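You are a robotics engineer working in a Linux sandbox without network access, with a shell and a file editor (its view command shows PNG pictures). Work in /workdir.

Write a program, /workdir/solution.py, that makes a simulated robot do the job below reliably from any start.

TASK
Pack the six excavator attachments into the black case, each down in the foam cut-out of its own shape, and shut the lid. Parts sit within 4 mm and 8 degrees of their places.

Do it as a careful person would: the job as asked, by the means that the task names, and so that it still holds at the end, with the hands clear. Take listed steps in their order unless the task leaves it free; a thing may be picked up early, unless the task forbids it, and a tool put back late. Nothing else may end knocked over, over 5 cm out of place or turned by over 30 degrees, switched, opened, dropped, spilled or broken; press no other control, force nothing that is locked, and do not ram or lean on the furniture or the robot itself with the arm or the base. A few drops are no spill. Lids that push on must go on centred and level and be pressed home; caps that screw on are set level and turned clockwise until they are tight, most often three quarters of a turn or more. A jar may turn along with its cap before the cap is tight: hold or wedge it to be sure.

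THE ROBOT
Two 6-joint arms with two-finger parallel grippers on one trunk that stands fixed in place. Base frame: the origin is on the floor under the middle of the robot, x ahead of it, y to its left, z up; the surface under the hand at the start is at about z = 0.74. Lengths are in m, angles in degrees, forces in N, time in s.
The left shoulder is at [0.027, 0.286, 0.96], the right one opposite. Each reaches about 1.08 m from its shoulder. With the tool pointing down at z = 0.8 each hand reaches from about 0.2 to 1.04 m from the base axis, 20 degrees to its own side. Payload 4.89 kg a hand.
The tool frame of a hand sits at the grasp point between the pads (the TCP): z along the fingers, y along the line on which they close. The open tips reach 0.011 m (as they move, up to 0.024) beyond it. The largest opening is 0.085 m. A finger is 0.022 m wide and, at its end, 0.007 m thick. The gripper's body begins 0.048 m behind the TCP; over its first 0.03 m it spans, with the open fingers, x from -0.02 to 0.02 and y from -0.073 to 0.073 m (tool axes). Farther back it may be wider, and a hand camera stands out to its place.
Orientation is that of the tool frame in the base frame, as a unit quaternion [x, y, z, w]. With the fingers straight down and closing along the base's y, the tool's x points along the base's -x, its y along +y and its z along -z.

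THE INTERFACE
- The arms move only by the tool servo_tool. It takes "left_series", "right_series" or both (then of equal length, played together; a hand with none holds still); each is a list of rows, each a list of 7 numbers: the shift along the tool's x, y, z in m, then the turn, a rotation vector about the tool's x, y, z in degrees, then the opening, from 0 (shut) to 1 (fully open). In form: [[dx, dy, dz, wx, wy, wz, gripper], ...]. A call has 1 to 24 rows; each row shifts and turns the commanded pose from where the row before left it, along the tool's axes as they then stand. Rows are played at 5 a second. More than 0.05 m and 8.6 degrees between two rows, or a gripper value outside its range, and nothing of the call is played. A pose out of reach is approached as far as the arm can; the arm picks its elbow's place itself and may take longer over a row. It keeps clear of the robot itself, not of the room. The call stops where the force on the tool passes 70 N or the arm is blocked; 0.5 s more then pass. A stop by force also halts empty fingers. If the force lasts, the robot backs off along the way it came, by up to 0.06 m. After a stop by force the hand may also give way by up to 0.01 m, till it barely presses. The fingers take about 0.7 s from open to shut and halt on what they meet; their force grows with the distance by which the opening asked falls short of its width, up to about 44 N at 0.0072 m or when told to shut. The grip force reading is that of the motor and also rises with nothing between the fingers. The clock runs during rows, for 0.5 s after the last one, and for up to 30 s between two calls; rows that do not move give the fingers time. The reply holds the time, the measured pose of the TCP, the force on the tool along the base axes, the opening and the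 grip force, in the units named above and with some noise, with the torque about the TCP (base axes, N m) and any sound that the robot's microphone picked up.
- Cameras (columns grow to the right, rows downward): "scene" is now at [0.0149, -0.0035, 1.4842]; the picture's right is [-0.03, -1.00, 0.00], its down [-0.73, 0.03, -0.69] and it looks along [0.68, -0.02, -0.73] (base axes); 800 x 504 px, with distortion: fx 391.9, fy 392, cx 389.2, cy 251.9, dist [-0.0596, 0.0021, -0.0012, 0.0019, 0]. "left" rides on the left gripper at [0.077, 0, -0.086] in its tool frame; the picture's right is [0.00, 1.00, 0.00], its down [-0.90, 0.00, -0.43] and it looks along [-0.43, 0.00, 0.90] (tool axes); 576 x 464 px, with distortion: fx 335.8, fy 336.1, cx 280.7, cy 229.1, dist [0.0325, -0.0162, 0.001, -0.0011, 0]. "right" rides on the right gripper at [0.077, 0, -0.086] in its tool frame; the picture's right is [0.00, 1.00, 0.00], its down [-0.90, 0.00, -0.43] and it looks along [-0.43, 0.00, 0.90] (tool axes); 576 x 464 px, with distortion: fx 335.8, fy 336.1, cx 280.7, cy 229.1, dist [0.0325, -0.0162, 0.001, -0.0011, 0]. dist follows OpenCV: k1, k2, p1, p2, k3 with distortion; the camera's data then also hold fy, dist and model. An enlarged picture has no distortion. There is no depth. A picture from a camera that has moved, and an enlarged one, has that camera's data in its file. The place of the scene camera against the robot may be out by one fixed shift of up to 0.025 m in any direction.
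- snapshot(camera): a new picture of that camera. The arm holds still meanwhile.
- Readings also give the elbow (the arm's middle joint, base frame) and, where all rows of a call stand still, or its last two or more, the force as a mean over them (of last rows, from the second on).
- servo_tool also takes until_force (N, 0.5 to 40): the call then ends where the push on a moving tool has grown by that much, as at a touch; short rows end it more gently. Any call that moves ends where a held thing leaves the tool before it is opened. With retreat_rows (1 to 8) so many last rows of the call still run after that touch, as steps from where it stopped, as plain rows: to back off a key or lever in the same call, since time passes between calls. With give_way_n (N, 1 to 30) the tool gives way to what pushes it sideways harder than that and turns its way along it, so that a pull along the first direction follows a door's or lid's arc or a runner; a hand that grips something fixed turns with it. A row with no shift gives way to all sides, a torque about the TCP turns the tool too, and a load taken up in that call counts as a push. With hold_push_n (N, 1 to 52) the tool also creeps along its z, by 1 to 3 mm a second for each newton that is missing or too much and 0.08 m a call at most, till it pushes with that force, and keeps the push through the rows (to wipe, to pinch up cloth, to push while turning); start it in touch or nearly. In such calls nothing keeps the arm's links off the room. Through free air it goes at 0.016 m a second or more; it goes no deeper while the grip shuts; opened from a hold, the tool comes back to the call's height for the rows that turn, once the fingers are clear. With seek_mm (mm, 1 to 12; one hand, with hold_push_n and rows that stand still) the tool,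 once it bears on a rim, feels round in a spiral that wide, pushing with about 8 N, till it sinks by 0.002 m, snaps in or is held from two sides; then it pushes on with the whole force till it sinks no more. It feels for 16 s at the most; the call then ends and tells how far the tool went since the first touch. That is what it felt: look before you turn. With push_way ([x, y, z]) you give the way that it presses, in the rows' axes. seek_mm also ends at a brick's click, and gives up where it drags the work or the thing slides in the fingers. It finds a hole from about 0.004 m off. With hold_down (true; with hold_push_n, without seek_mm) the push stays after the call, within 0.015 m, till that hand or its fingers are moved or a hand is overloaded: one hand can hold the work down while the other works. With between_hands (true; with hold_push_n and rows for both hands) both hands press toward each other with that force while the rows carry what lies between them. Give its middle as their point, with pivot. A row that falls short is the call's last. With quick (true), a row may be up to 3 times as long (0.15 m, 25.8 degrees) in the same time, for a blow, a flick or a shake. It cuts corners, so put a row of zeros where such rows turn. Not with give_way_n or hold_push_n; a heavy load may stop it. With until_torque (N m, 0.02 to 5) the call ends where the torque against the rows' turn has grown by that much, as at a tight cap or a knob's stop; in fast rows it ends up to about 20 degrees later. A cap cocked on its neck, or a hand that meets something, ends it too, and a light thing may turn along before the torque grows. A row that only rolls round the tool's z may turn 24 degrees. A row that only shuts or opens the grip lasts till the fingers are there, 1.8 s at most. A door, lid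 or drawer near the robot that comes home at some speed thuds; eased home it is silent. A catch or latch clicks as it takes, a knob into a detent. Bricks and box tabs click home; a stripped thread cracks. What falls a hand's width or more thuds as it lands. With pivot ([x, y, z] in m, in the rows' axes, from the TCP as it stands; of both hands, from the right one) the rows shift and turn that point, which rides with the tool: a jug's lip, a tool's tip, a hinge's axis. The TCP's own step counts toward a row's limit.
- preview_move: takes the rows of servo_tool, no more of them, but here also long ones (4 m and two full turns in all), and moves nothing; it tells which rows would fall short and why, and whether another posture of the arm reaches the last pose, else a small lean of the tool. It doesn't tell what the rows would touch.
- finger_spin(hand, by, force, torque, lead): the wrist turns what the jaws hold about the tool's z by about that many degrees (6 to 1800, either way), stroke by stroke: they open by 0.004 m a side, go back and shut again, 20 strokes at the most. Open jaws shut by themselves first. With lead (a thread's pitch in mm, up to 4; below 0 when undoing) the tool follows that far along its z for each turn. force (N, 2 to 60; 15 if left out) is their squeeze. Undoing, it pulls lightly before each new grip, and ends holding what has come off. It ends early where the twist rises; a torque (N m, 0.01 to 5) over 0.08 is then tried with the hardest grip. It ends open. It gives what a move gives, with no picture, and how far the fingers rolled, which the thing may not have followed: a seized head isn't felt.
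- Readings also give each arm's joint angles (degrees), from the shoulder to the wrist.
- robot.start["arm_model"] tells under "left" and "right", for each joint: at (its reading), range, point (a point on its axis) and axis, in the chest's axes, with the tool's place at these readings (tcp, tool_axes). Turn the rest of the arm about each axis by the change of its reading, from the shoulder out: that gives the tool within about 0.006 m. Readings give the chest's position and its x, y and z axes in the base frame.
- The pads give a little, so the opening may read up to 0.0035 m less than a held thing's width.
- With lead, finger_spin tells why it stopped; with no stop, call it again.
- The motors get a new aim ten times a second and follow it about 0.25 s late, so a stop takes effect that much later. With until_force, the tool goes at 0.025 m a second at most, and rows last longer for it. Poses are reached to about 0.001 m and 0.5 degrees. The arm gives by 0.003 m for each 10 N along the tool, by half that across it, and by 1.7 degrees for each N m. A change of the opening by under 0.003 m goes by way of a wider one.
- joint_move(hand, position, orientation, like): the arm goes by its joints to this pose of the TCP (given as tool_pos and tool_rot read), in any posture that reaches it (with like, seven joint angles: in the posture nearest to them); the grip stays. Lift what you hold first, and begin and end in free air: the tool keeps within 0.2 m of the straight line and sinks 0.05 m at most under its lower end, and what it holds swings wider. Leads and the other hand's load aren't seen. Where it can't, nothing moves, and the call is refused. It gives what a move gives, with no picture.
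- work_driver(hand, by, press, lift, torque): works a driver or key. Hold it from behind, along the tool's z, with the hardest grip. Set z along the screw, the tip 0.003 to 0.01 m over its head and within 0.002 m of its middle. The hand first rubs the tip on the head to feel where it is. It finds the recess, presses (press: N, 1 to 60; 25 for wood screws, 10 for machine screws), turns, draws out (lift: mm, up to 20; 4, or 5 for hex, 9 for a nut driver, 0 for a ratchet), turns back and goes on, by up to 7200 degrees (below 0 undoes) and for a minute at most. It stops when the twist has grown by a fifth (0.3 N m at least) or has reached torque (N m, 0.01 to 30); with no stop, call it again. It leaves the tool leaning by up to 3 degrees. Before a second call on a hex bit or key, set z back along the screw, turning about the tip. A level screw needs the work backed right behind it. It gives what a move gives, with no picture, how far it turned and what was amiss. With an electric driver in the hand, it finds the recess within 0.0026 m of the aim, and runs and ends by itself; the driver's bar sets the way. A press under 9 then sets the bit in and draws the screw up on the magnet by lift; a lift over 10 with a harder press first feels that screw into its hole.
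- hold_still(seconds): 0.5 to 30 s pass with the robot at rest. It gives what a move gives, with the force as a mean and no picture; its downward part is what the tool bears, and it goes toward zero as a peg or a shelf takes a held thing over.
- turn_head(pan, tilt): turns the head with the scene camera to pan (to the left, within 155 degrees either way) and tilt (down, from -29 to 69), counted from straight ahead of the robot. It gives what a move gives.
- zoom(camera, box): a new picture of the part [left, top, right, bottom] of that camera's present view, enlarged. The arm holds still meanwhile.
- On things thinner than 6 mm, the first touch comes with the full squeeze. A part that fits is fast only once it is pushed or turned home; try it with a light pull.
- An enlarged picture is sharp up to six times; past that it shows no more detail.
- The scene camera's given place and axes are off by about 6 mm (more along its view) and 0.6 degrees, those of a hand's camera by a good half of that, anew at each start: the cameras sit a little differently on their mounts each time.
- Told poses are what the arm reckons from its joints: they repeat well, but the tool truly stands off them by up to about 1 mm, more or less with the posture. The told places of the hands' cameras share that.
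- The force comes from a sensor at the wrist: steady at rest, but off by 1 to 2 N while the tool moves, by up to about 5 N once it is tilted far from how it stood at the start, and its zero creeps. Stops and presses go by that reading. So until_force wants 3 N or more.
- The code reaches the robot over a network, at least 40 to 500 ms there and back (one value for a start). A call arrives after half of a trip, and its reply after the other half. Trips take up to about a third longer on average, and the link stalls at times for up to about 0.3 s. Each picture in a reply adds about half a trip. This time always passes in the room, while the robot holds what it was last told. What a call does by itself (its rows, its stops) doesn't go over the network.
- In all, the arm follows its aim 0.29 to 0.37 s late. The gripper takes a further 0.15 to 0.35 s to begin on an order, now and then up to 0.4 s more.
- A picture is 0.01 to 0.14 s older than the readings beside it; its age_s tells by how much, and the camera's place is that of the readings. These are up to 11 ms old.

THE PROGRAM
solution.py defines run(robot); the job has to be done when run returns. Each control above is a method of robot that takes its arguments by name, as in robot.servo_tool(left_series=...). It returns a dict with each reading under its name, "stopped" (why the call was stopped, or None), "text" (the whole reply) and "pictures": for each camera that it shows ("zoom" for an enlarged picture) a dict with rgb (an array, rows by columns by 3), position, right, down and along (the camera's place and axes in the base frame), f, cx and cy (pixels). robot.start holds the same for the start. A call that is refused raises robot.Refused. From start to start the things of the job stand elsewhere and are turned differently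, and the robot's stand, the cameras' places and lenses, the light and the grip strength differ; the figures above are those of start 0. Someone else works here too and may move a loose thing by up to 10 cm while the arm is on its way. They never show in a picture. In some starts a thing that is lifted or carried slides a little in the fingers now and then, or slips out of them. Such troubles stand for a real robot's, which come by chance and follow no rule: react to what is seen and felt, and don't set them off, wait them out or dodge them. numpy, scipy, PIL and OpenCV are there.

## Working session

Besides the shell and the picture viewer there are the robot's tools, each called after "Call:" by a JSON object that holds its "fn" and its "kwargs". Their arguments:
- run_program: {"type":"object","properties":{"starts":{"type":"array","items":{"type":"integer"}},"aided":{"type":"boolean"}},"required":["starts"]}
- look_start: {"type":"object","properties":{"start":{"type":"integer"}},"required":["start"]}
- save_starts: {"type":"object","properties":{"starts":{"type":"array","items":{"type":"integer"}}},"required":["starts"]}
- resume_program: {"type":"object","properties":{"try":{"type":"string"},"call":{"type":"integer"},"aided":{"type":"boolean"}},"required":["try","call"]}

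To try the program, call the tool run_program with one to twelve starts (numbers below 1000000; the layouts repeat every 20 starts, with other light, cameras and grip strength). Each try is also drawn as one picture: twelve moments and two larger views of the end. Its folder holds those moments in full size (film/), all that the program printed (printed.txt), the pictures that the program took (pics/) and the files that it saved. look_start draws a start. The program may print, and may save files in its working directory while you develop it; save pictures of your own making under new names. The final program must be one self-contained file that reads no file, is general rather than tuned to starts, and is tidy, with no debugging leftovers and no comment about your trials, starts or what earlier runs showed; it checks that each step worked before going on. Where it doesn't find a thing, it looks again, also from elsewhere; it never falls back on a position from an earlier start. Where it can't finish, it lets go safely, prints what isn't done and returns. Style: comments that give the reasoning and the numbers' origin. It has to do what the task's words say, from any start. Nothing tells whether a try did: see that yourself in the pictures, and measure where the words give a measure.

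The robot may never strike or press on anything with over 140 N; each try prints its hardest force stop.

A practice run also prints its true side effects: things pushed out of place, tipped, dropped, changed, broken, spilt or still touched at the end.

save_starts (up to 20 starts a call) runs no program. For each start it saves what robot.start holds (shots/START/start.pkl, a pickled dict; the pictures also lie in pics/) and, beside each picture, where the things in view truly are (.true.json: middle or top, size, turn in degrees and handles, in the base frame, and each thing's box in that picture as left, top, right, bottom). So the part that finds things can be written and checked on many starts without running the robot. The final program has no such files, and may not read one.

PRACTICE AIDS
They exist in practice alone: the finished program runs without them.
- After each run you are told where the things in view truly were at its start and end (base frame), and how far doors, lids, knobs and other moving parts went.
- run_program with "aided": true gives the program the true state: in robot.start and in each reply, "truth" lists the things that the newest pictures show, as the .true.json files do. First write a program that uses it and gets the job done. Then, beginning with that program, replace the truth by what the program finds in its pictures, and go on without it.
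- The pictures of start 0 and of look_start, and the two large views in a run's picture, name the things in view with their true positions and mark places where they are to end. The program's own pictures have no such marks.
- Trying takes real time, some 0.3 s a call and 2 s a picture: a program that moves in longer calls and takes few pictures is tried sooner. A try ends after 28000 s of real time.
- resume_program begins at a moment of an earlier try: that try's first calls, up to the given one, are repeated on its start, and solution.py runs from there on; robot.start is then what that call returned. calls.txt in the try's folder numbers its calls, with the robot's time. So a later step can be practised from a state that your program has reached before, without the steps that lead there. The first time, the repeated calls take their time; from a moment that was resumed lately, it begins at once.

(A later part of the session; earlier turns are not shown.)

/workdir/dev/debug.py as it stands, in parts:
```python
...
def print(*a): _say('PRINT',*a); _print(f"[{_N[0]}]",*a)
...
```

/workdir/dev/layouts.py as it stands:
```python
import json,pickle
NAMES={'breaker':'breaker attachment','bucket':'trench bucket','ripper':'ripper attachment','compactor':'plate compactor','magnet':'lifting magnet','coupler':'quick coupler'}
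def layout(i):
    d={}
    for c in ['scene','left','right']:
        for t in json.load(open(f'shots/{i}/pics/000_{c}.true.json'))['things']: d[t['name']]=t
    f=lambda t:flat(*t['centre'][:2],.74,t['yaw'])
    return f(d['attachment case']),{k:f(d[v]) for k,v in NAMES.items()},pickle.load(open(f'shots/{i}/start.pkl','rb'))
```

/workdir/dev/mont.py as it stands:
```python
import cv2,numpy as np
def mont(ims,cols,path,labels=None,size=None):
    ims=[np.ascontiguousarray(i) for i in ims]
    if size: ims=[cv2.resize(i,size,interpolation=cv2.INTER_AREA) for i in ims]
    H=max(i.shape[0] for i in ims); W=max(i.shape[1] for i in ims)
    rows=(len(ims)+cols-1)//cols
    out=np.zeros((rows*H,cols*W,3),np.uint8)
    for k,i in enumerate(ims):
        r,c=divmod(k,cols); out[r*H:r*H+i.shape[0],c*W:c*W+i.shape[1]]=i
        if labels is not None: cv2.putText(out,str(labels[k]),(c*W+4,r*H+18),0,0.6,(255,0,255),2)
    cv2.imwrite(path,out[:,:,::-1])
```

```bash
cd /workdir && sed -n 1720,2000p solution.py
```

```text
    def find_again(self, view, part):
        """Brings the poses of the part and of its neighbours up to date from a close picture."""
        known = self.where.pop(part.name)
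        self.trail[part.name].append(known[:2, 3])
        result = refine([view], part, known, self.case, self.things())
        for other in PARTS:
            if other.name not in self.packed and (other is not part or result.support < 0.7):
                find = self.sight(view, other, known[:2, 3], 0.2)
                if find and (find.support > result.support if other is part else find.merit > 1.15):
                    self.where[other.name] = find.pose
        if part.name not in self.where and result.support > 0.58:
            self.where[part.name] = result.pose

    def take(self, part):
        """Grips the part. It may have been moved meanwhile, so it is found anew from just above."""
        seen_by, steady = None, False
        for _ in range(6):
            move = self.choose(part)
            hand, above, known = move.hand, move.pick @ shift(z=-STAND_OFF), self.where[part.name]
            distance, angle = apart(hand.pose, above)
            self.make_way(hand)
            if abs(hand.asked - move.width - REACH_IN) > 1 * MM:
                hand.fingers(move.width + REACH_IN)
            hand.travel(above, self.space(hand))
            if steady or (seen_by is hand and distance < 0.03 and angle < 15):
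                break
            self.find_again(hand.look(), part)
            if part in self.lost():
                self.failures[move.key] += 1  # should it be there after all, another grip gives another view
                self.inspect(part, self.trail[part.name][-1])
                raise Setback(f"the {part.name} was not found as it was last seen")
            # Two close looks that agree are enough, even if the choice between like grips still wavers.
            change = carry(known, part.shape.corners) - carry(self.where[part.name], part.shape.corners)
            seen_by, steady = hand, seen_by is not None and np.abs(change).max() < 3 * MM
        else:
            raise Setback(f"the {part.name} keeps changing its place")
        pose = self.where[part.name]
        if hand.move(move.pick, until_force=BUMP):
            # The fingers shut only if the part is still between them.
            result = fit([hand.look()], part.shape, pose, spread((3, 3, 1.5), (1, 1, 3)), 3 * MM,
                         self.things(part) + [(self.case, BASE)])
            if result.support > 0.5 and apart(result.pose, pose)[0] < 3.5 * MM:
                hand.fingers(0.0)
                # The pads give by up to 3.5 mm.
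                if -5 * MM < hand.opening - move.width < 3 * MM:
                    self.trodden.append(self.where.pop(part.name)[:2, 3])
                    return move
                hand.fingers(move.width + REACH_IN)
        self.failures[move.key] += 0.3
        hand.move(above)
        raise Setback(f"the {part.name} could not be gripped")

    def hold_in(self, view, hand, part, held):
        """The part's pose in the tool. It can slide between the pads and swing about the line through them."""
        pads = hand.pose @ shift(z=tip_reach(hand.opening) - 6 * MM)

        def trial(pose, change=np.eye(4)):
            return fit([view], part.shape, pads @ change @ inv(pads) @ pose, spread((3, 0.7, 2), (0.7, 4, 2)), 3 * MM,
                       self.things(), pads)
        best = trial(hand.pose @ held)
        if best.support < 0.7:
            changes = [shift(x * MM, 0, z * MM) @ turn("y", swing)
                       for x, z, swing in itertools.product((-10, -5, 0, 5, 10), (-5, 0, 5), range(-24, 25, 8))]
            changes += [turn(axis, angle) for axis in "xz" for angle in (-8, -4, 4, 8)]
            best = trial(max((trial(hand.pose @ held, change) for change in changes), key=lambda f: f.support).pose)
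        if best.support < 0.55:
            raise Setback(f"the {part.name} does not sit in the fingers as it was taken")
        return inv(hand.pose) @ best.pose

    def bring(self, hand, part, held, goal):
        """Lifts the part and carries it to just over the goal, no higher than the things around it ask for."""
        space = self.space(hand, load=(held, part.shape))
        tools = np.array([shift(z=lift) @ goal @ inv(held) for lift in np.arange(0.026, 0.08, 0.004)])
        lifted, over = shift(z=0.02) @ hand.aim, tools[np.argmax(np.minimum(space.room(tools), 0.013))]
        corners = Route(space, lifted, over, 0.013, partial(self.hazard, self.ground())).corners()
        if not hand.move(lifted, 0.01) or not hand.holding():
            raise Setback(f"the {part.name} could not be lifted")
        hand.follow(corners, 0.03)  # 0.15 m a second, slower than with an empty hand

    def insert(self, part, move):
        """Lowers the held part into its cut-out. Part and foam are measured in one picture, so that
        the errors of the arm and of the camera's place drop out."""
        hand, held = move.hand, move.held
        seat = inv(self.case) @ move.place @ held
        self.bring(hand, part, held, self.case @ seat)
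        over = shift(z=(FOAM - FLOOR + 5) * MM)  # the part's foot 5 mm above the foam
        # If it lands on the foam, it is tried again 1.2 mm to each side: a little less than its room.
        offsets = [(0, 0), (0, 0), (1, 0), (-1, 0), (0, 1), (0, -1)]
        for _ in range(12):
            view = hand.look()
            held = self.hold_in(view, hand, part, held)
            goal = self.follow_case(view, self.case, [(hand.pose @ held, part.shape)]) @ seat
            tool = goal @ shift(*np.array(offsets[0]) * 1.2 * MM) @ inv(held)
            fingers, rest, spare, _ = self.space(hand).gaps([tool, over @ tool])
            if fingers.min() < -2 * MM or rest.min() < 3 * MM or spare.min() < 1 * MM:
                raise Setback(f"the {part.name} has slid too far in the fingers")
            distance, angle = apart(hand.pose, over @ tool)
            if not hand.move(over @ tool, 0.01, until_force=LANDING):
                break
            if distance > 4 * MM or angle > 3:  # a long move brings errors of its own, so it is measured again
                continue
            # Rows of 1.5 mm keep the push small: the arm stops 0.3 s late.
            hand.move(shift(z=-1.5 * MM) @ tool, 1.5 * MM, until_force=LANDING)
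            if (hand.pose @ held)[2, 3] - goal[2, 3] < 4 * MM or not hand.holding():
                return
            hand.move(over @ tool, 0.01)
            offsets.pop(0)
            if not offsets:
                break
        raise Setback(f"the {part.name} does not go into its cut-out")

    def set_down(self, hand, part, held):
        """Lowers the part until it touches, and lets go."""
        if hand.holding():
            foot = carry(hand.pose @ held, part.shape.corners)[:, 2].min()
            hand.move(shift(z=self.table_z - foot - 2 * MM) @ hand.aim, 2 * MM, until_force=LANDING)
        if hand.holding():
            pose = hand.pose @ held
            self.where[part.name] = level(pose, self.table_z) if tilt_of(pose) < 60 else pose
            hand.fingers(hand.opening + 2 * MM + LET_GO)
        hand.move(hand.aim @ shift(z=-STAND_OFF), 0.008)

    def put_aside(self, hand, part, held):
        """Sets the part down on the nearest free spot; where it is, if there is no way to one."""
        goals = [spot @ turn("z", yaw) for spot in self.spots(part) for yaw in range(0, 360, 30)]
        space = Space(hand.arm, self.obstacles(hand), hand.opening + LET_GO)
        costs = [space.strain(goal @ inv(held)) + np.dot(apart(goal, hand.pose @ held), (20, 1 / 60))
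                 + self.hazard(self.ground(), goal[:3, 3]) / 3 for goal in goals]
        if np.isfinite(costs).any():
            with suppress(Setback):
                self.bring(hand, part, held, goals[np.argmin(costs)])
        self.set_down(hand, part, held)

    def pack(self, part):
        """One move of a part: into its cut-out, or to a better spot."""
        move = self.take(part)
        hand, first = move.hand, len(move.hand.track)
        try:
            if move.relay:
                self.failures[move.key] += 0.5  # should the part end up as it was, another way is tried
                self.bring(hand, part, move.held, move.place @ move.held)
                return self.set_down(hand, part, move.held)
            self.insert(part, move)
        except Setback:
            if not hand.holding():
                self.failures[move.key] += 0.5  # a grip that keeps losing the part gives way to another
                hand.move(shift(z=0.04) @ hand.aim)
                raise Setback(f"the {part.name} slipped out") from None
            self.failures[move.key] += 1
            self.put_aside(hand, part, move.held)
            raise
        finally:
            self.trail[part.name] += hand.track[first:]
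        if hand.holding():
            hand.fingers(hand.opening + 2 * MM + LET_GO)
        hand.move(shift(z=0.04) @ hand.aim, 0.015)
        view = hand.look()
        pose = self.seated(view, self.follow_case(view, self.case, [(self.case @ part.seat, part.shape)]), part)
        if pose is None:
            raise Setback(f"the {part.name} is not down in its cut-out")
        self.packed[part.name] = pose

    def pack_all(self):
        """Packs the parts in their order, which leaves the fingers most room. One that is lost or lies on
        the case comes first; after four tries a part waits until the others have had their turn, and after
        four such rounds the job is given up."""
        def rank(part):
            urgent = (part in self.lost()
                      or off_case(self.case, carry(self.where[part.name], part.shape.corners)).min() < 0)
            return tries[part.name] // 4 - urgent
        tries, unsure = Counter(), False
        while max(tries.values(), default=0) < 16:
            waiting = [part for part in PARTS if part.name not in self.packed]
            try:
                if unsure or not waiting:
                    tries["review"] += 0.5
                    self.review()
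                    unsure = False
                    if len(self.packed) == len(PARTS):
                        return
                    continue
                part = min(waiting, key=rank)
                tries[part.name] += 1
                if part in self.lost():
                    self.search()
                    tries[part.name] += 4 * (part in self.lost())  # three searches in vain are enough
                else:
                    self.pack(part)
            except Setback as setback:
                print("Setback:", setback)
                unsure = bool(self.lost()) or "case" in str(setback)
        raise Setback("the tries are used up")

    # -------------------------------------------------------------- the lid

    def lid_sweeps(self):
        """The sweeps that an arm can make, the plainest first. If none goes all the way, as can be with the hinge
        squarely towards the robot, the lid is followed as far as possible and left to fall the rest."""
        kinds = [(0, (first, 0, last), swivel) for last in (55, 59, 48) for first in (0, -20, -35)
                 for swivel in (0, 25, -25)]
        kinds += [(edge, (first, middle, last), -edge * swivel) for last in (45, 52, 35)
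                  for first, middle in ((0, 0), (20, 20), (32, 32), (41, 41), (-15, 0))
                  for swivel in (40, 55, 20) for edge in (1, -1)]
        obstacles, lid = self.obstacles(None, lid=False), Obstacles(-1.0, [(np.eye(4), LID_BOXES)])
        for lowest, kind in itertools.product((0, 15, 30, 50), kinds):
            angles, sweep, openings = lid_sweep(self.case, self.lid, *kind)
            angles, sweep, openings = (column[angles >= lowest] for column in (angles, sweep, openings))
            if openings[-1] > FULL_OPENING:
                continue
            to_lid = np.array([inv(lid_frame(self.case, angle)) for angle in angles])
            found = []
            for hand, flip in itertools.product(self.hands, (0, 180)):
                tools = sweep @ turn("z", flip)
                path = np.r_[[tools[0] @ shift(z=-0.045)], tools]
                fingers, rest, spare, roll = Space(hand.arm, obstacles, openings[-1]).gaps(path)
                if spare.min() > 0.01 and rest.min() > 9 * MM and fingers.min() > -3 * MM:
                    # All but the fingers must also keep off the lid as it moves.
                    bodies = [np.r_[placed(T @ tool[None], hand_balls(opening)[FINGER_BALLS:])[0],
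                                    placed(T[None], links)[0]]
                              for T, tool, opening, links in zip(to_lid, tools, openings, hand.arm.solve(tools)[2])]
                    if lid.room(np.array(bodies)).min() > 0:
                        found.append((np.abs(roll).max() / 900 - spare.min(), hand, tools))
            if found:
                yield (*min(found, key=lambda f: f[0])[1:], openings, angles)

    def measure_lid(self):
        """Looks how far the lid stands open."""
        for view in self.case_views():
            angle, support = lid_angle(view, self.case, np.arange(0, LID_OPEN + 1, 2.5))
            if support > 0.55:
                self.lid = angle
                return
        raise Setback("the lid could not be seen")

    def shut_lid(self):
        """Guides the lid down from wherever it stands, and looks that it is shut."""
        if self.lid > 60:  # from lower than that it falls shut by itself
            hand, tools, openings, angles = next(self.lid_sweeps(), (None,) * 4)
            if hand is None:
                raise Setback("no hand can follow the lid")
            self.make_way(hand)
            hand.fingers(openings[0])
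            hand.travel(tools[0] @ shift(z=-0.045), self.space(hand))
            if hand.move(tools[0], until_force=BUMP):
                hand.play(tools[1:], openings[1:], until_force=JAM)
            reached = angles[np.argmin([apart(hand.pose, tool)[0] for tool in tools])]
            self.lid = reached if reached > 65 else 0.0
            hand.fingers(FULL_OPENING)
            hand.move(hand.aim @ shift(z=-0.05))
        self.measure_lid()
        if self.lid > 1.0:  # 4 mm at the front edge
            raise Setback(f"the lid stands {self.lid:.0f} degrees open")


def attempt(step, tries=3):
    """Whether a step works within a few tries."""
    for _ in range(tries):
        try:
            step()
            return True
        except Setback as setback:
            print("Setback:", setback)
    return False


def run(robot):
    job = Job(robot)
    done = attempt(job.survey) and attempt(job.pack_all, 1) and attempt(job.shut_lid)
    for hand in job.hands:
        attempt(partial(job.rest, hand))
    if done:
        print("All six parts are packed and the lid is shut.")
    else:
        print("Not done:", *(f"the {part.name} is not packed;" for part in PARTS if part.name not in job.packed),
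              "the lid is not shut.")
```

```bash
cd /workdir && sed -n 88,125p runs/027_start307/calls.txt | cut -c1-220; for r in 300 301 302 307 316 319; do echo $r; tail -22 runs/027_start$r/calls.txt | cut -c1-70 | tr '\n' ';'; echo; done
```

```text
88 256.0 s servo_tool
89 258.2 s servo_tool
90 262.3 s servo_tool
91 264.5 s servo_tool
92 267.1 s servo_tool
93 272.7 s servo_tool
94 274.8 s servo_tool
95 278.4 s servo_tool
96 278.7 s zoom
97 280.6 s servo_tool
98 284.0 s servo_tool
99 284.3 s zoom
100 286.9 s servo_tool
101 292.0 s servo_tool
102 294.7 s servo_tool
103 297.2 s servo_tool
104 299.7 s servo_tool
105 304.4 s servo_tool
106 304.7 s zoom
107 306.2 s zoom
108 310.3 s servo_tool
109 313.2 s servo_tool
110 313.6 s zoom
111 315.8 s servo_tool
112 319.2 s servo_tool
113 319.5 s zoom
114 322.0 s servo_tool
115 328.4 s servo_tool
116 332.2 s servo_tool
117 332.5 s zoom
118 337.1 s servo_tool
119 337.4 s zoom
120 339.1 s servo_tool
121 343.4 s servo_tool
122 345.6 s servo_tool
123 347.4 s servo_tool
124 347.7 s zoom
125 356.3 s servo_tool
300
143 377.6 s servo_tool;144 377.7 s zoom;145 379.0 s servo_tool;146 382.9 s servo_tool;147 384.8 s servo_tool;148 386.3 s servo_tool;149 386.4 s zoom;150 391.5 s servo_tool;151 391.6 s zoom;152 395.4 s servo_tool;153 401.5 s servo_tool;154 404.2 s servo_tool;155 413.8 s servo_tool;156 421.3 s servo_tool;157 426.8 s servo_tool;158 427.7 s servo_tool;159 429.6 s servo_tool;160 430.9 s servo_tool;161 436.9 s servo_tool;162 438.2 s servo_tool;163 438.3 s zoom;164 442.8 s servo_tool;
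301
162 434.5 s zoom;163 436.3 s servo_tool;164 436.5 s zoom;165 438.0 s servo_tool;166 442.0 s servo_tool;167 443.8 s servo_tool;168 445.4 s servo_tool;169 445.6 s zoom;170 447.9 s servo_tool;171 448.1 s zoom;172 458.3 s servo_tool;173 464.0 s servo_tool;174 466.8 s servo_tool;175 475.0 s servo_tool;176 481.8 s servo_tool;177 487.2 s servo_tool;178 489.0 s servo_tool;179 490.4 s servo_tool;180 496.5 s servo_tool;181 498.5 s servo_tool;182 498.7 s zoom;183 503.3 s servo_tool;
302
165 442.4 s zoom;166 444.3 s servo_tool;167 444.6 s zoom;168 446.2 s servo_tool;169 450.9 s servo_tool;170 453.0 s servo_tool;171 454.7 s servo_tool;172 455.0 s zoom;173 459.8 s servo_tool;174 460.0 s zoom;175 464.1 s servo_tool;176 469.4 s servo_tool;177 472.3 s servo_tool;178 482.1 s servo_tool;179 489.8 s servo_tool;180 495.5 s servo_tool;181 496.7 s servo_tool;182 498.8 s servo_tool;183 500.3 s servo_tool;184 506.2 s servo_tool;185 506.4 s zoom;186 511.7 s servo_tool;
307
205 560.4 s servo_tool;206 560.7 s zoom;207 562.4 s servo_tool;208 566.5 s servo_tool;209 568.6 s servo_tool;210 570.4 s servo_tool;211 570.7 s zoom;212 575.7 s servo_tool;213 576.0 s zoom;214 584.9 s servo_tool;215 591.0 s servo_tool;216 593.9 s servo_tool;217 603.8 s servo_tool;218 611.5 s servo_tool;219 617.3 s servo_tool;220 618.4 s servo_tool;221 620.6 s servo_tool;222 622.1 s servo_tool;223 628.2 s servo_tool;224 629.6 s servo_tool;225 629.9 s zoom;226 634.7 s servo_tool;
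316
135 355.8 s servo_tool;136 355.9 s zoom;137 357.2 s servo_tool;138 361.4 s servo_tool;139 363.5 s servo_tool;140 365.0 s servo_tool;141 365.1 s zoom;142 369.1 s servo_tool;143 369.2 s zoom;144 380.3 s servo_tool;145 381.8 s servo_tool;146 385.7 s servo_tool;147 388.5 s servo_tool;148 397.9 s servo_tool;149 405.4 s servo_tool;150 410.9 s servo_tool;151 411.8 s servo_tool;152 413.5 s servo_tool;153 414.8 s servo_tool;154 418.4 s servo_tool;155 418.4 s zoom;156 422.9 s servo_tool;
319
135 375.1 s servo_tool;136 375.4 s zoom;137 376.9 s servo_tool;138 381.2 s servo_tool;139 383.5 s servo_tool;140 385.1 s servo_tool;141 385.4 s zoom;142 391.0 s servo_tool;143 391.3 s zoom;144 398.7 s servo_tool;145 400.4 s servo_tool;146 405.1 s servo_tool;147 408.3 s servo_tool;148 418.1 s servo_tool;149 425.8 s servo_tool;150 431.5 s servo_tool;151 432.6 s servo_tool;152 434.7 s servo_tool;153 436.2 s servo_tool;154 441.8 s servo_tool;155 442.1 s zoom;156 446.8 s servo_tool;
```

```bash
cd /workdir && cat dev/lib.py | head -80; cat dev/debug.py; cat dev/build.sh; cat dev/tr.sh
```

```text
import glob,time,pickle,re,json,sys
for f in sorted(glob.glob('src/*.py'))+['dev/layouts.py','dev/mont.py']: exec(open(f).read())
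class R: pass
def setup(i):
    case,P,s=layout(i%20); r=R(); r.start=s; j=Job(r); j.case=case; j.where=dict(P)
    for h in j.hands: h.pose=h.aim=flat(0.42,0.56*h.side,.74+HIGH,-45*h.side)@DOWN
    return j
def load(run):
    d=pickle.load(open(f'runs/{run}/views.pkl','rb')); last={}; n=Counter()
    for v in d['views']:
        if 'hands' not in v and v['cam']=='scene':
            n0=[l[1] for l in d['log'] if l[1]<=v['call']][-1]; v['hands']=[reading(d,n0,h)[0] for h in HANDS]
        if 'wood' in v: continue
        if v['cam'] in last: v['wood']=last[v['cam']]
        n[v['cam']]+=1
        if n[v['cam']]<=4: c=mkview(v).camera; last[v['cam']]=v['wood']=(c.wood,c.wood_count)
    return d
def val(text,key): return np.array(json.loads(re.search(re.escape(key)+r': (\[.*\])',text).group(1)))
def reading(d,n,h):
    t=[l for l in d['log'] if l[1]==n][0][3]
    return frame(Rotation.from_quat(val(t,h+'_tool_rot')).as_matrix(),val(t,h+'_tool_pos')),val(t,h+'_joint angles'),val(t,h+'_elbow'),t
def mkview(v,cams=None):
    pic=dict(v['pic'],rgb=cv2.imdecode(v['png'],1)); c=Camera(v['cam'],pic); c.fix=v['fix']
    if 'wood' in v: c.wood,c.wood_count=v['wood']
    return View(pic,c,[(v['tool'],finger_shape(v['opening']))] if v['tool'] is not None else [(T,GRIPPER) for T in v.get('hands',[])])
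def overlay(view,items,im=None):
    im=view.rgb.copy() if im is None else im
    for pose,shape,col in items:
        pts=visible_edges(view.pose[:3,3],shape,pose,view.own)[0]
        px,ok=view.pixels(carry(inv(view.pose)@pose,pts))
        for p in px[ok]: cv2.circle(im,tuple(np.round(p).astype(int)),1,col,-1) if im.shape[1]>700 else im.__setitem__((int(round(p[1])),int(round(p[0]))),col)
    return im
PART={p.name:p for p in PARTS}


# ================================================================== development harness
import pickle as _pk, time as _tm, traceback as _tb
_NAMES={'breaker':'breaker attachment','bucket':'trench bucket','ripper':'ripper attachment','compactor':'plate compactor','magnet':'lifting magnet','coupler':'quick coupler'}
_LOG=[]; _TXT=[]; _TRUTH={}; _T=[0.0]; _VIEWS=[]; _N=[0]
def _say(*a): _TXT.append(f"[{_N[0]:3d} {_T[0]:6.1f}] "+' '.join(str(x) for x in a))
def _p(T): return f"({T[0,3]*1000:.1f} {T[1,3]*1000:.1f} {T[2,3]*1000:.1f} yaw {yaw_of(T):.1f} tilt {min(tilt_of(T),180-tilt_of(T)):.1f})"
def _d(T): v=untwist(T); return '['+' '.join(f"{a:.1f}" for a in np.r_[v[:3]*1000,np.degrees(v[3:])])+']'
class _Robot:
    def __init__(s,r): s.r=r; s.start=r.start; s.Refused=r.Refused
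    def __getattr__(s,n):
        f=getattr(s.r,n)
        def g(**k):
            r=f(**k); _N[0]+=1; _T[0]=r.get('t',_T[0])
            for t in r.get('truth') or []:
                if isinstance(t,dict): _TRUTH[t['name']]=t
            if n=='servo_tool':
                h='left' if 'left_series' in k else 'right'
                extra=[l[:110] for l in r['text'].split('\n') if 'heard' in l or 'leant' in l or 'out of reach' in l]
                _say('   servo',h,len(k[h+'_series']),'uf',k.get('until_force'),'pos',r[h+'_tool_pos'],'F',r[h+'_ft_force'],'op',r[h+'_opening'],r[h+'_grip_force'],str(r['stopped'] or '')[:75],extra or '')
                _LOG.append(('servo',_N[0],k,r['text']))
            return r
        return g
_vi=View.__init__
def _view_init(self,picture,camera,own=()):
    _vi(self,picture,camera,own); self.id=len(_VIEWS); self.fits=[]
    _VIEWS.append(dict(call=_N[0],pic={k:v for k,v in picture.items() if k!='rgb'},png=cv2.imencode('.png',picture['rgb'])[1],cam=camera.name,fix=camera.fix,wood=(camera.wood,camera.wood_count),
        tool=own[0][0] if len(own)==1 else None,opening=_JOB[0].hands[HANDS.index(camera.name)].opening if len(own)==1 else None,hands=[h.pose for h in _JOB[0].hands],truth=dict(_TRUTH),fits=self.fits,
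        case=_JOB[0].case,where=dict(_JOB[0].where),packed=dict(_JOB[0].packed)))
    _say('view',self.id,camera.name)
View.__init__=_view_init
_fit=fit
def fit(views,shape,guess,*a,**k):
    r=_fit(views,shape,guess,*a,**k); view=views[0]
    name=next((p.name for p in PARTS if p.shape is shape),'lid' if shape is LID else 'foam')
    view.fits.append((name,guess,r.pose,r.support,r.seen))
    import sys; who=sys._getframe(1).f_code.co_name
    if who not in('<listcomp>','<genexpr>','find_part','trial','refine','find_case','follow_case'): _say('  fit',who,name,f"sup {r.support:.2f} n {r.seen}",_p(r.pose),'moved',_d(inv(guess)@r.pose))
    return r
def _truth(name):
    t=_TRUTH.get(_NAMES.get(name,name)); return t and (t['centre'],t.get('yaw'),t.get('tilt'),t.get('now'))
def _wrap(cls,name,after):
    f=getattr(cls,name)
    def g(self,*a,**k):
        r=f(self,*a,**k); after(self,r,*a); return r
    setattr(cls,name,g)
_wrap(Job,'survey',lambda s,r:_say('SURVEY case',_p(s.case),_truth('attachment case'),[_d(c.fix) for c in(s.hands[0].camera,s.hands[1].camera,s.head)],{k:_p(v) for k,v in s.where.items()}))
_wrap(Job,'sight',lambda s,r,v,p,*a:r and _say('  sight',v.id,p.name,_p(r.pose),f"{r.merit:.2f}/{r.support:.2f}",_truth(p.name)))
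_wrap(Job,'choose',lambda s,r,p,*a:_say('CHOOSE',p.name,r and (r.hand.name,p.grips.index(r.key[2]) if r.key[2] in p.grips else f'T{r.key[2]} w{r.width*1000:.0f} to {tilt_of(r.place@r.held):.0f}',round(float(r.cost),1),_p(r.pick),_p(r.place),r.relay)))
_wrap(Job,'hold_in',lambda s,r,v,h,p,held:_say('  hold change',_d(r@inv(held)),'n',len(v.fits),'sup',round(max(f[3] for f in v.fits),2)))
_wrap(Job,'follow_case',lambda s,r,v,*b:_say('  follow',_d(inv(s.case)@r),'n',sum(f[0]=='foam' for f in v.fits),'sup',round(max(f[3] for f in v.fits if f[0]=='foam'),2)))
_wrap(Job,'insert',lambda s,r,p,m:_say('INSERTED',p.name,'tool z',round(m.hand.pose[2,3]*1000,1),'nominal',round(m.place[2,3]*1000,1)))
_wrap(Job,'seated',lambda s,r,v,c,p:_say('SEATED',p.name,r is not None and _d(inv(p.seat)@r),_truth(p.name),'goal',_p(s.case@p.seat)))
def _w(s,p): return p.name in s.where and (_p(s.where[p.name]),round(tilt_of(s.where[p.name])),np.round(carry(s.where[p.name],p.shape.middle)*1000).tolist())
_wrap(Job,'inspect',lambda s,r,p,pl:_say('INSPECT',p.name,np.round(pl,3),_w(s,p),_truth(p.name)))
_wrap(Job,'find_again',lambda s,r,v,p:_say('  AGAIN',p.name,_w(s,p),_truth(p.name)))
_wrap(Route,'corners',lambda s,r:s.hazard and _say('  ROUTE n',len(r),'cost',round(s.total(r),1),'top',round(r[:,2].max()*1000)))
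_JOB=[None]; _ji=Job.__init__
def _job_init(self,robot): _JOB[0]=self; _ji(self,robot)
Job.__init__=_job_init
_print=print
def print(*a): _say('PRINT',*a); _print(f"[{_N[0]}]",*a)
_run=run
def run(robot):
    t=_tm.time()
    try: _run(_Robot(robot))
    except Exception: _say(_tb.format_exc()); _print(_tb.format_exc()[-900:])
    open('trace.txt','w').write('\n'.join(_TXT)); _pk.dump(dict(views=_VIEWS,log=_LOG),open('views.pkl','wb'))
    _print('real',round(_tm.time()-t),'cpu',round(_tm.process_time()))
#!/bin/bash
cd /workdir
if [ "$1" = final ]; then cat src/*.py > solution.py; else cat src/*.py dev/debug.py $1 > solution.py; fi
python3 -m py_compile solution.py && wc -l solution.py
#!/bin/bash
awk -v a=$2 -v b=$3 '{s=substr($0,2,3)+0; if(s>=a&&s<=b)print}' /workdir/runs/$1/trace.txt | cut -c1-${4:-190}
```

```bash
cd /workdir && cat dev/mont.py; python3 - <<'E'
import cv2,numpy as np,glob
ims=[]
for r in (300,301,302,307,316,319):
    fs=sorted(glob.glob(f'runs/027_start{r}/pics/*_zoom.png'))
    print(r,[f.split('/')[-1] for f in fs[-4:]])
    im=cv2.imread(fs[-2]); s=520/im.shape[1]; im=cv2.resize(im,None,fx=s,fy=s,interpolation=cv2.INTER_AREA)
    c=np.zeros((420,520,3),np.uint8); h=min(420,im.shape[0]); c[:h]=im[:h]; cv2.putText(c,str(r),(5,20),0,0.7,(255,255,255),2); ims.append(c)
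cv2.imwrite('tmp/m.png',np.vstack([np.hstack(ims[:3]),np.hstack(ims[3:])]))
E
```

```text
import cv2,numpy as np
def mont(ims,cols,path,labels=None,size=None):
    ims=[np.ascontiguousarray(i) for i in ims]
    if size: ims=[cv2.resize(i,size,interpolation=cv2.INTER_AREA) for i in ims]
    H=max(i.shape[0] for i in ims); W=max(i.shape[1] for i in ims)
    rows=(len(ims)+cols-1)//cols
    out=np.zeros((rows*H,cols*W,3),np.uint8)
    for k,i in enumerate(ims):
        r,c=divmod(k,cols); out[r*H:r*H+i.shape[0],c*W:c*W+i.shape[1]]=i
        if labels is not None: cv2.putText(out,str(labels[k]),(c*W+4,r*H+18),0,0.6,(255,0,255),2)
    cv2.imwrite(path,out[:,:,::-1])
300 ['178_zoom.png', '183_zoom.png', '185_zoom.png', '199_zoom.png']
301 ['201_zoom.png', '206_zoom.png', '208_zoom.png', '221_zoom.png']
302 ['204_zoom.png', '209_zoom.png', '211_zoom.png', '224_zoom.png']
307 ['247_zoom.png', '253_zoom.png', '255_zoom.png', '268_zoom.png']
316 ['165_zoom.png', '171_zoom.png', '173_zoom.png', '187_zoom.png']
319 ['169_zoom.png', '174_zoom.png', '176_zoom.png', '190_zoom.png']
```

View /workdir/tmp/m.png

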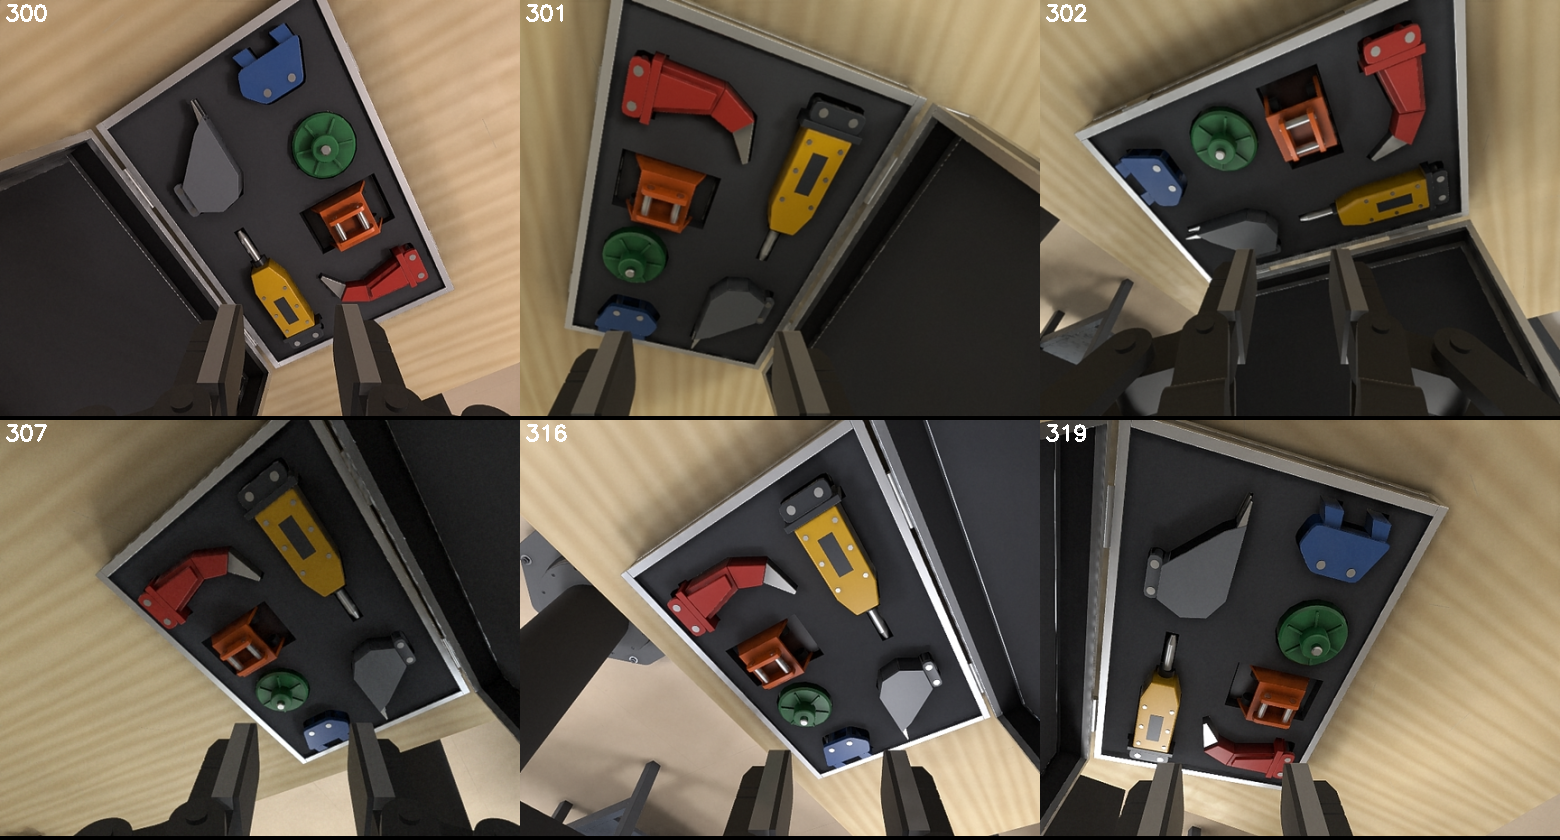

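```bash
cd /workdir && cat > solution.py <<'E'
def run(robot):
    print(robot.start["text"][:1800])
E
```

```text
(no output)
```

Call:
{"fn": "resume_program", "kwargs": {"try": "027_start307", "call": 102}}

```text
start 307: the program ran to its end; ended at 295 s after 0 calls; force stops 0; side effects: none; picture: runs/028_start307/film.png
truly, at the start (base frame, m): attachment case middle [0.729, -0.063, 0.756], turned -175.0 degrees; breaker attachment middle [0.742, 0.222, 0.756], turned -107.0 degrees; trench bucket middle [0.732, -0.279, 0.757], turned 174.0 degrees; ripper attachment middle [0.557, -0.262, 0.756], turned -92.0 degrees; plate compactor middle [0.615, -0.431, 0.763], turned 70.0 degrees; lifting magnet middle [0.571, 0.172, 0.762], turned 94.0 degrees; quick coupler middle [0.559, 0.347, 0.756], turned -162.0 degrees; attachment case lid middle [0.741, -0.218, 0.874], turned to 100.0 degrees (shut 0.0, open 100.0)
truly, at the end (base frame, m): attachment case middle [0.729, -0.063, 0.756], turned -175.0 degrees; breaker attachment middle [0.794, -0.11, 0.768], turned -175.0 degrees; trench bucket middle [0.658, 0.095, 0.757], turned 159.0 degrees; ripper attachment middle [0.557, -0.262, 0.756], turned -92.0 degrees; plate compactor middle [0.753, -0.015, 0.775], turned 95.0 degrees; lifting magnet middle [0.571, 0.172, 0.762], turned 94.0 degrees; quick coupler middle [0.559, 0.347, 0.756], turned -162.0 degrees; attachment case lid middle [0.741, -0.218, 0.874], turned to 100.0 degrees (shut 0.0, open 100.0)
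truly, parts that move: attachment case lid turns from 0 (shut) to 100 (open) degrees: 100 at the start, 100 to 100 on the way, 100 at the end; way bar (green end pushed in: it drives in; red: o slides from -5 (shut) to 5 (open) mm: 5 at the start, 5 to 5 on the way, 5 at the end; electric cross screwdriver shaft turns from 0 (shut) to 360 (open) degrees: 0 at the start, 0 to 0 on the way, 0 at the end
t: 294.7
left_tool_pos: [0.6716, 0.0608, 0.8247]
left_tool_rot: [0.049, 0.999, -0.016, -0.009]
left_ft_force: [-0.3, -0.1, 0.3]
left_moment: [0.0, -0.03, 0.01]
left_opening: 0.0132
left_grip_force: 2.0
left_joint angles: [18.7, 39.7, 0.0, 84.3, 123.5, 87.9, 13.0]
left_elbow: [0.315, 0.3259, 1.2869]
right_tool_pos: [0.4195, -0.5601, 1.152]
right_tool_rot: [-0.382, 0.924, -0.001, -0.001]
right_ft_force: [0.9, -0.5, -1.2]
right_moment: [0.04, 0.17, 0.01]
right_opening: 0.0564
right_grip_force: 0.0
right_joint angles: [-41.4, -17.7, 0.0, 103.5, 85.8, 90.1, -86.3]
right_elbow: [-0.0329, -0.329, 1.365]
left joints allow a turn about the tool's z of: [180.0, -160.0]
chest position: [-0.0001, -0.0008, 0.9598]
chest axes: [[1.0, -0.0004, 0.0001], [0.0004, 1.0, 0.0008], [-0.0001, -0.0008, 1.0]]
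head pan, tilt: [-7.3, 48.3]
stopped in row 10 (left hand): the held thing left the tool; the commanded pose is now the measured one
```

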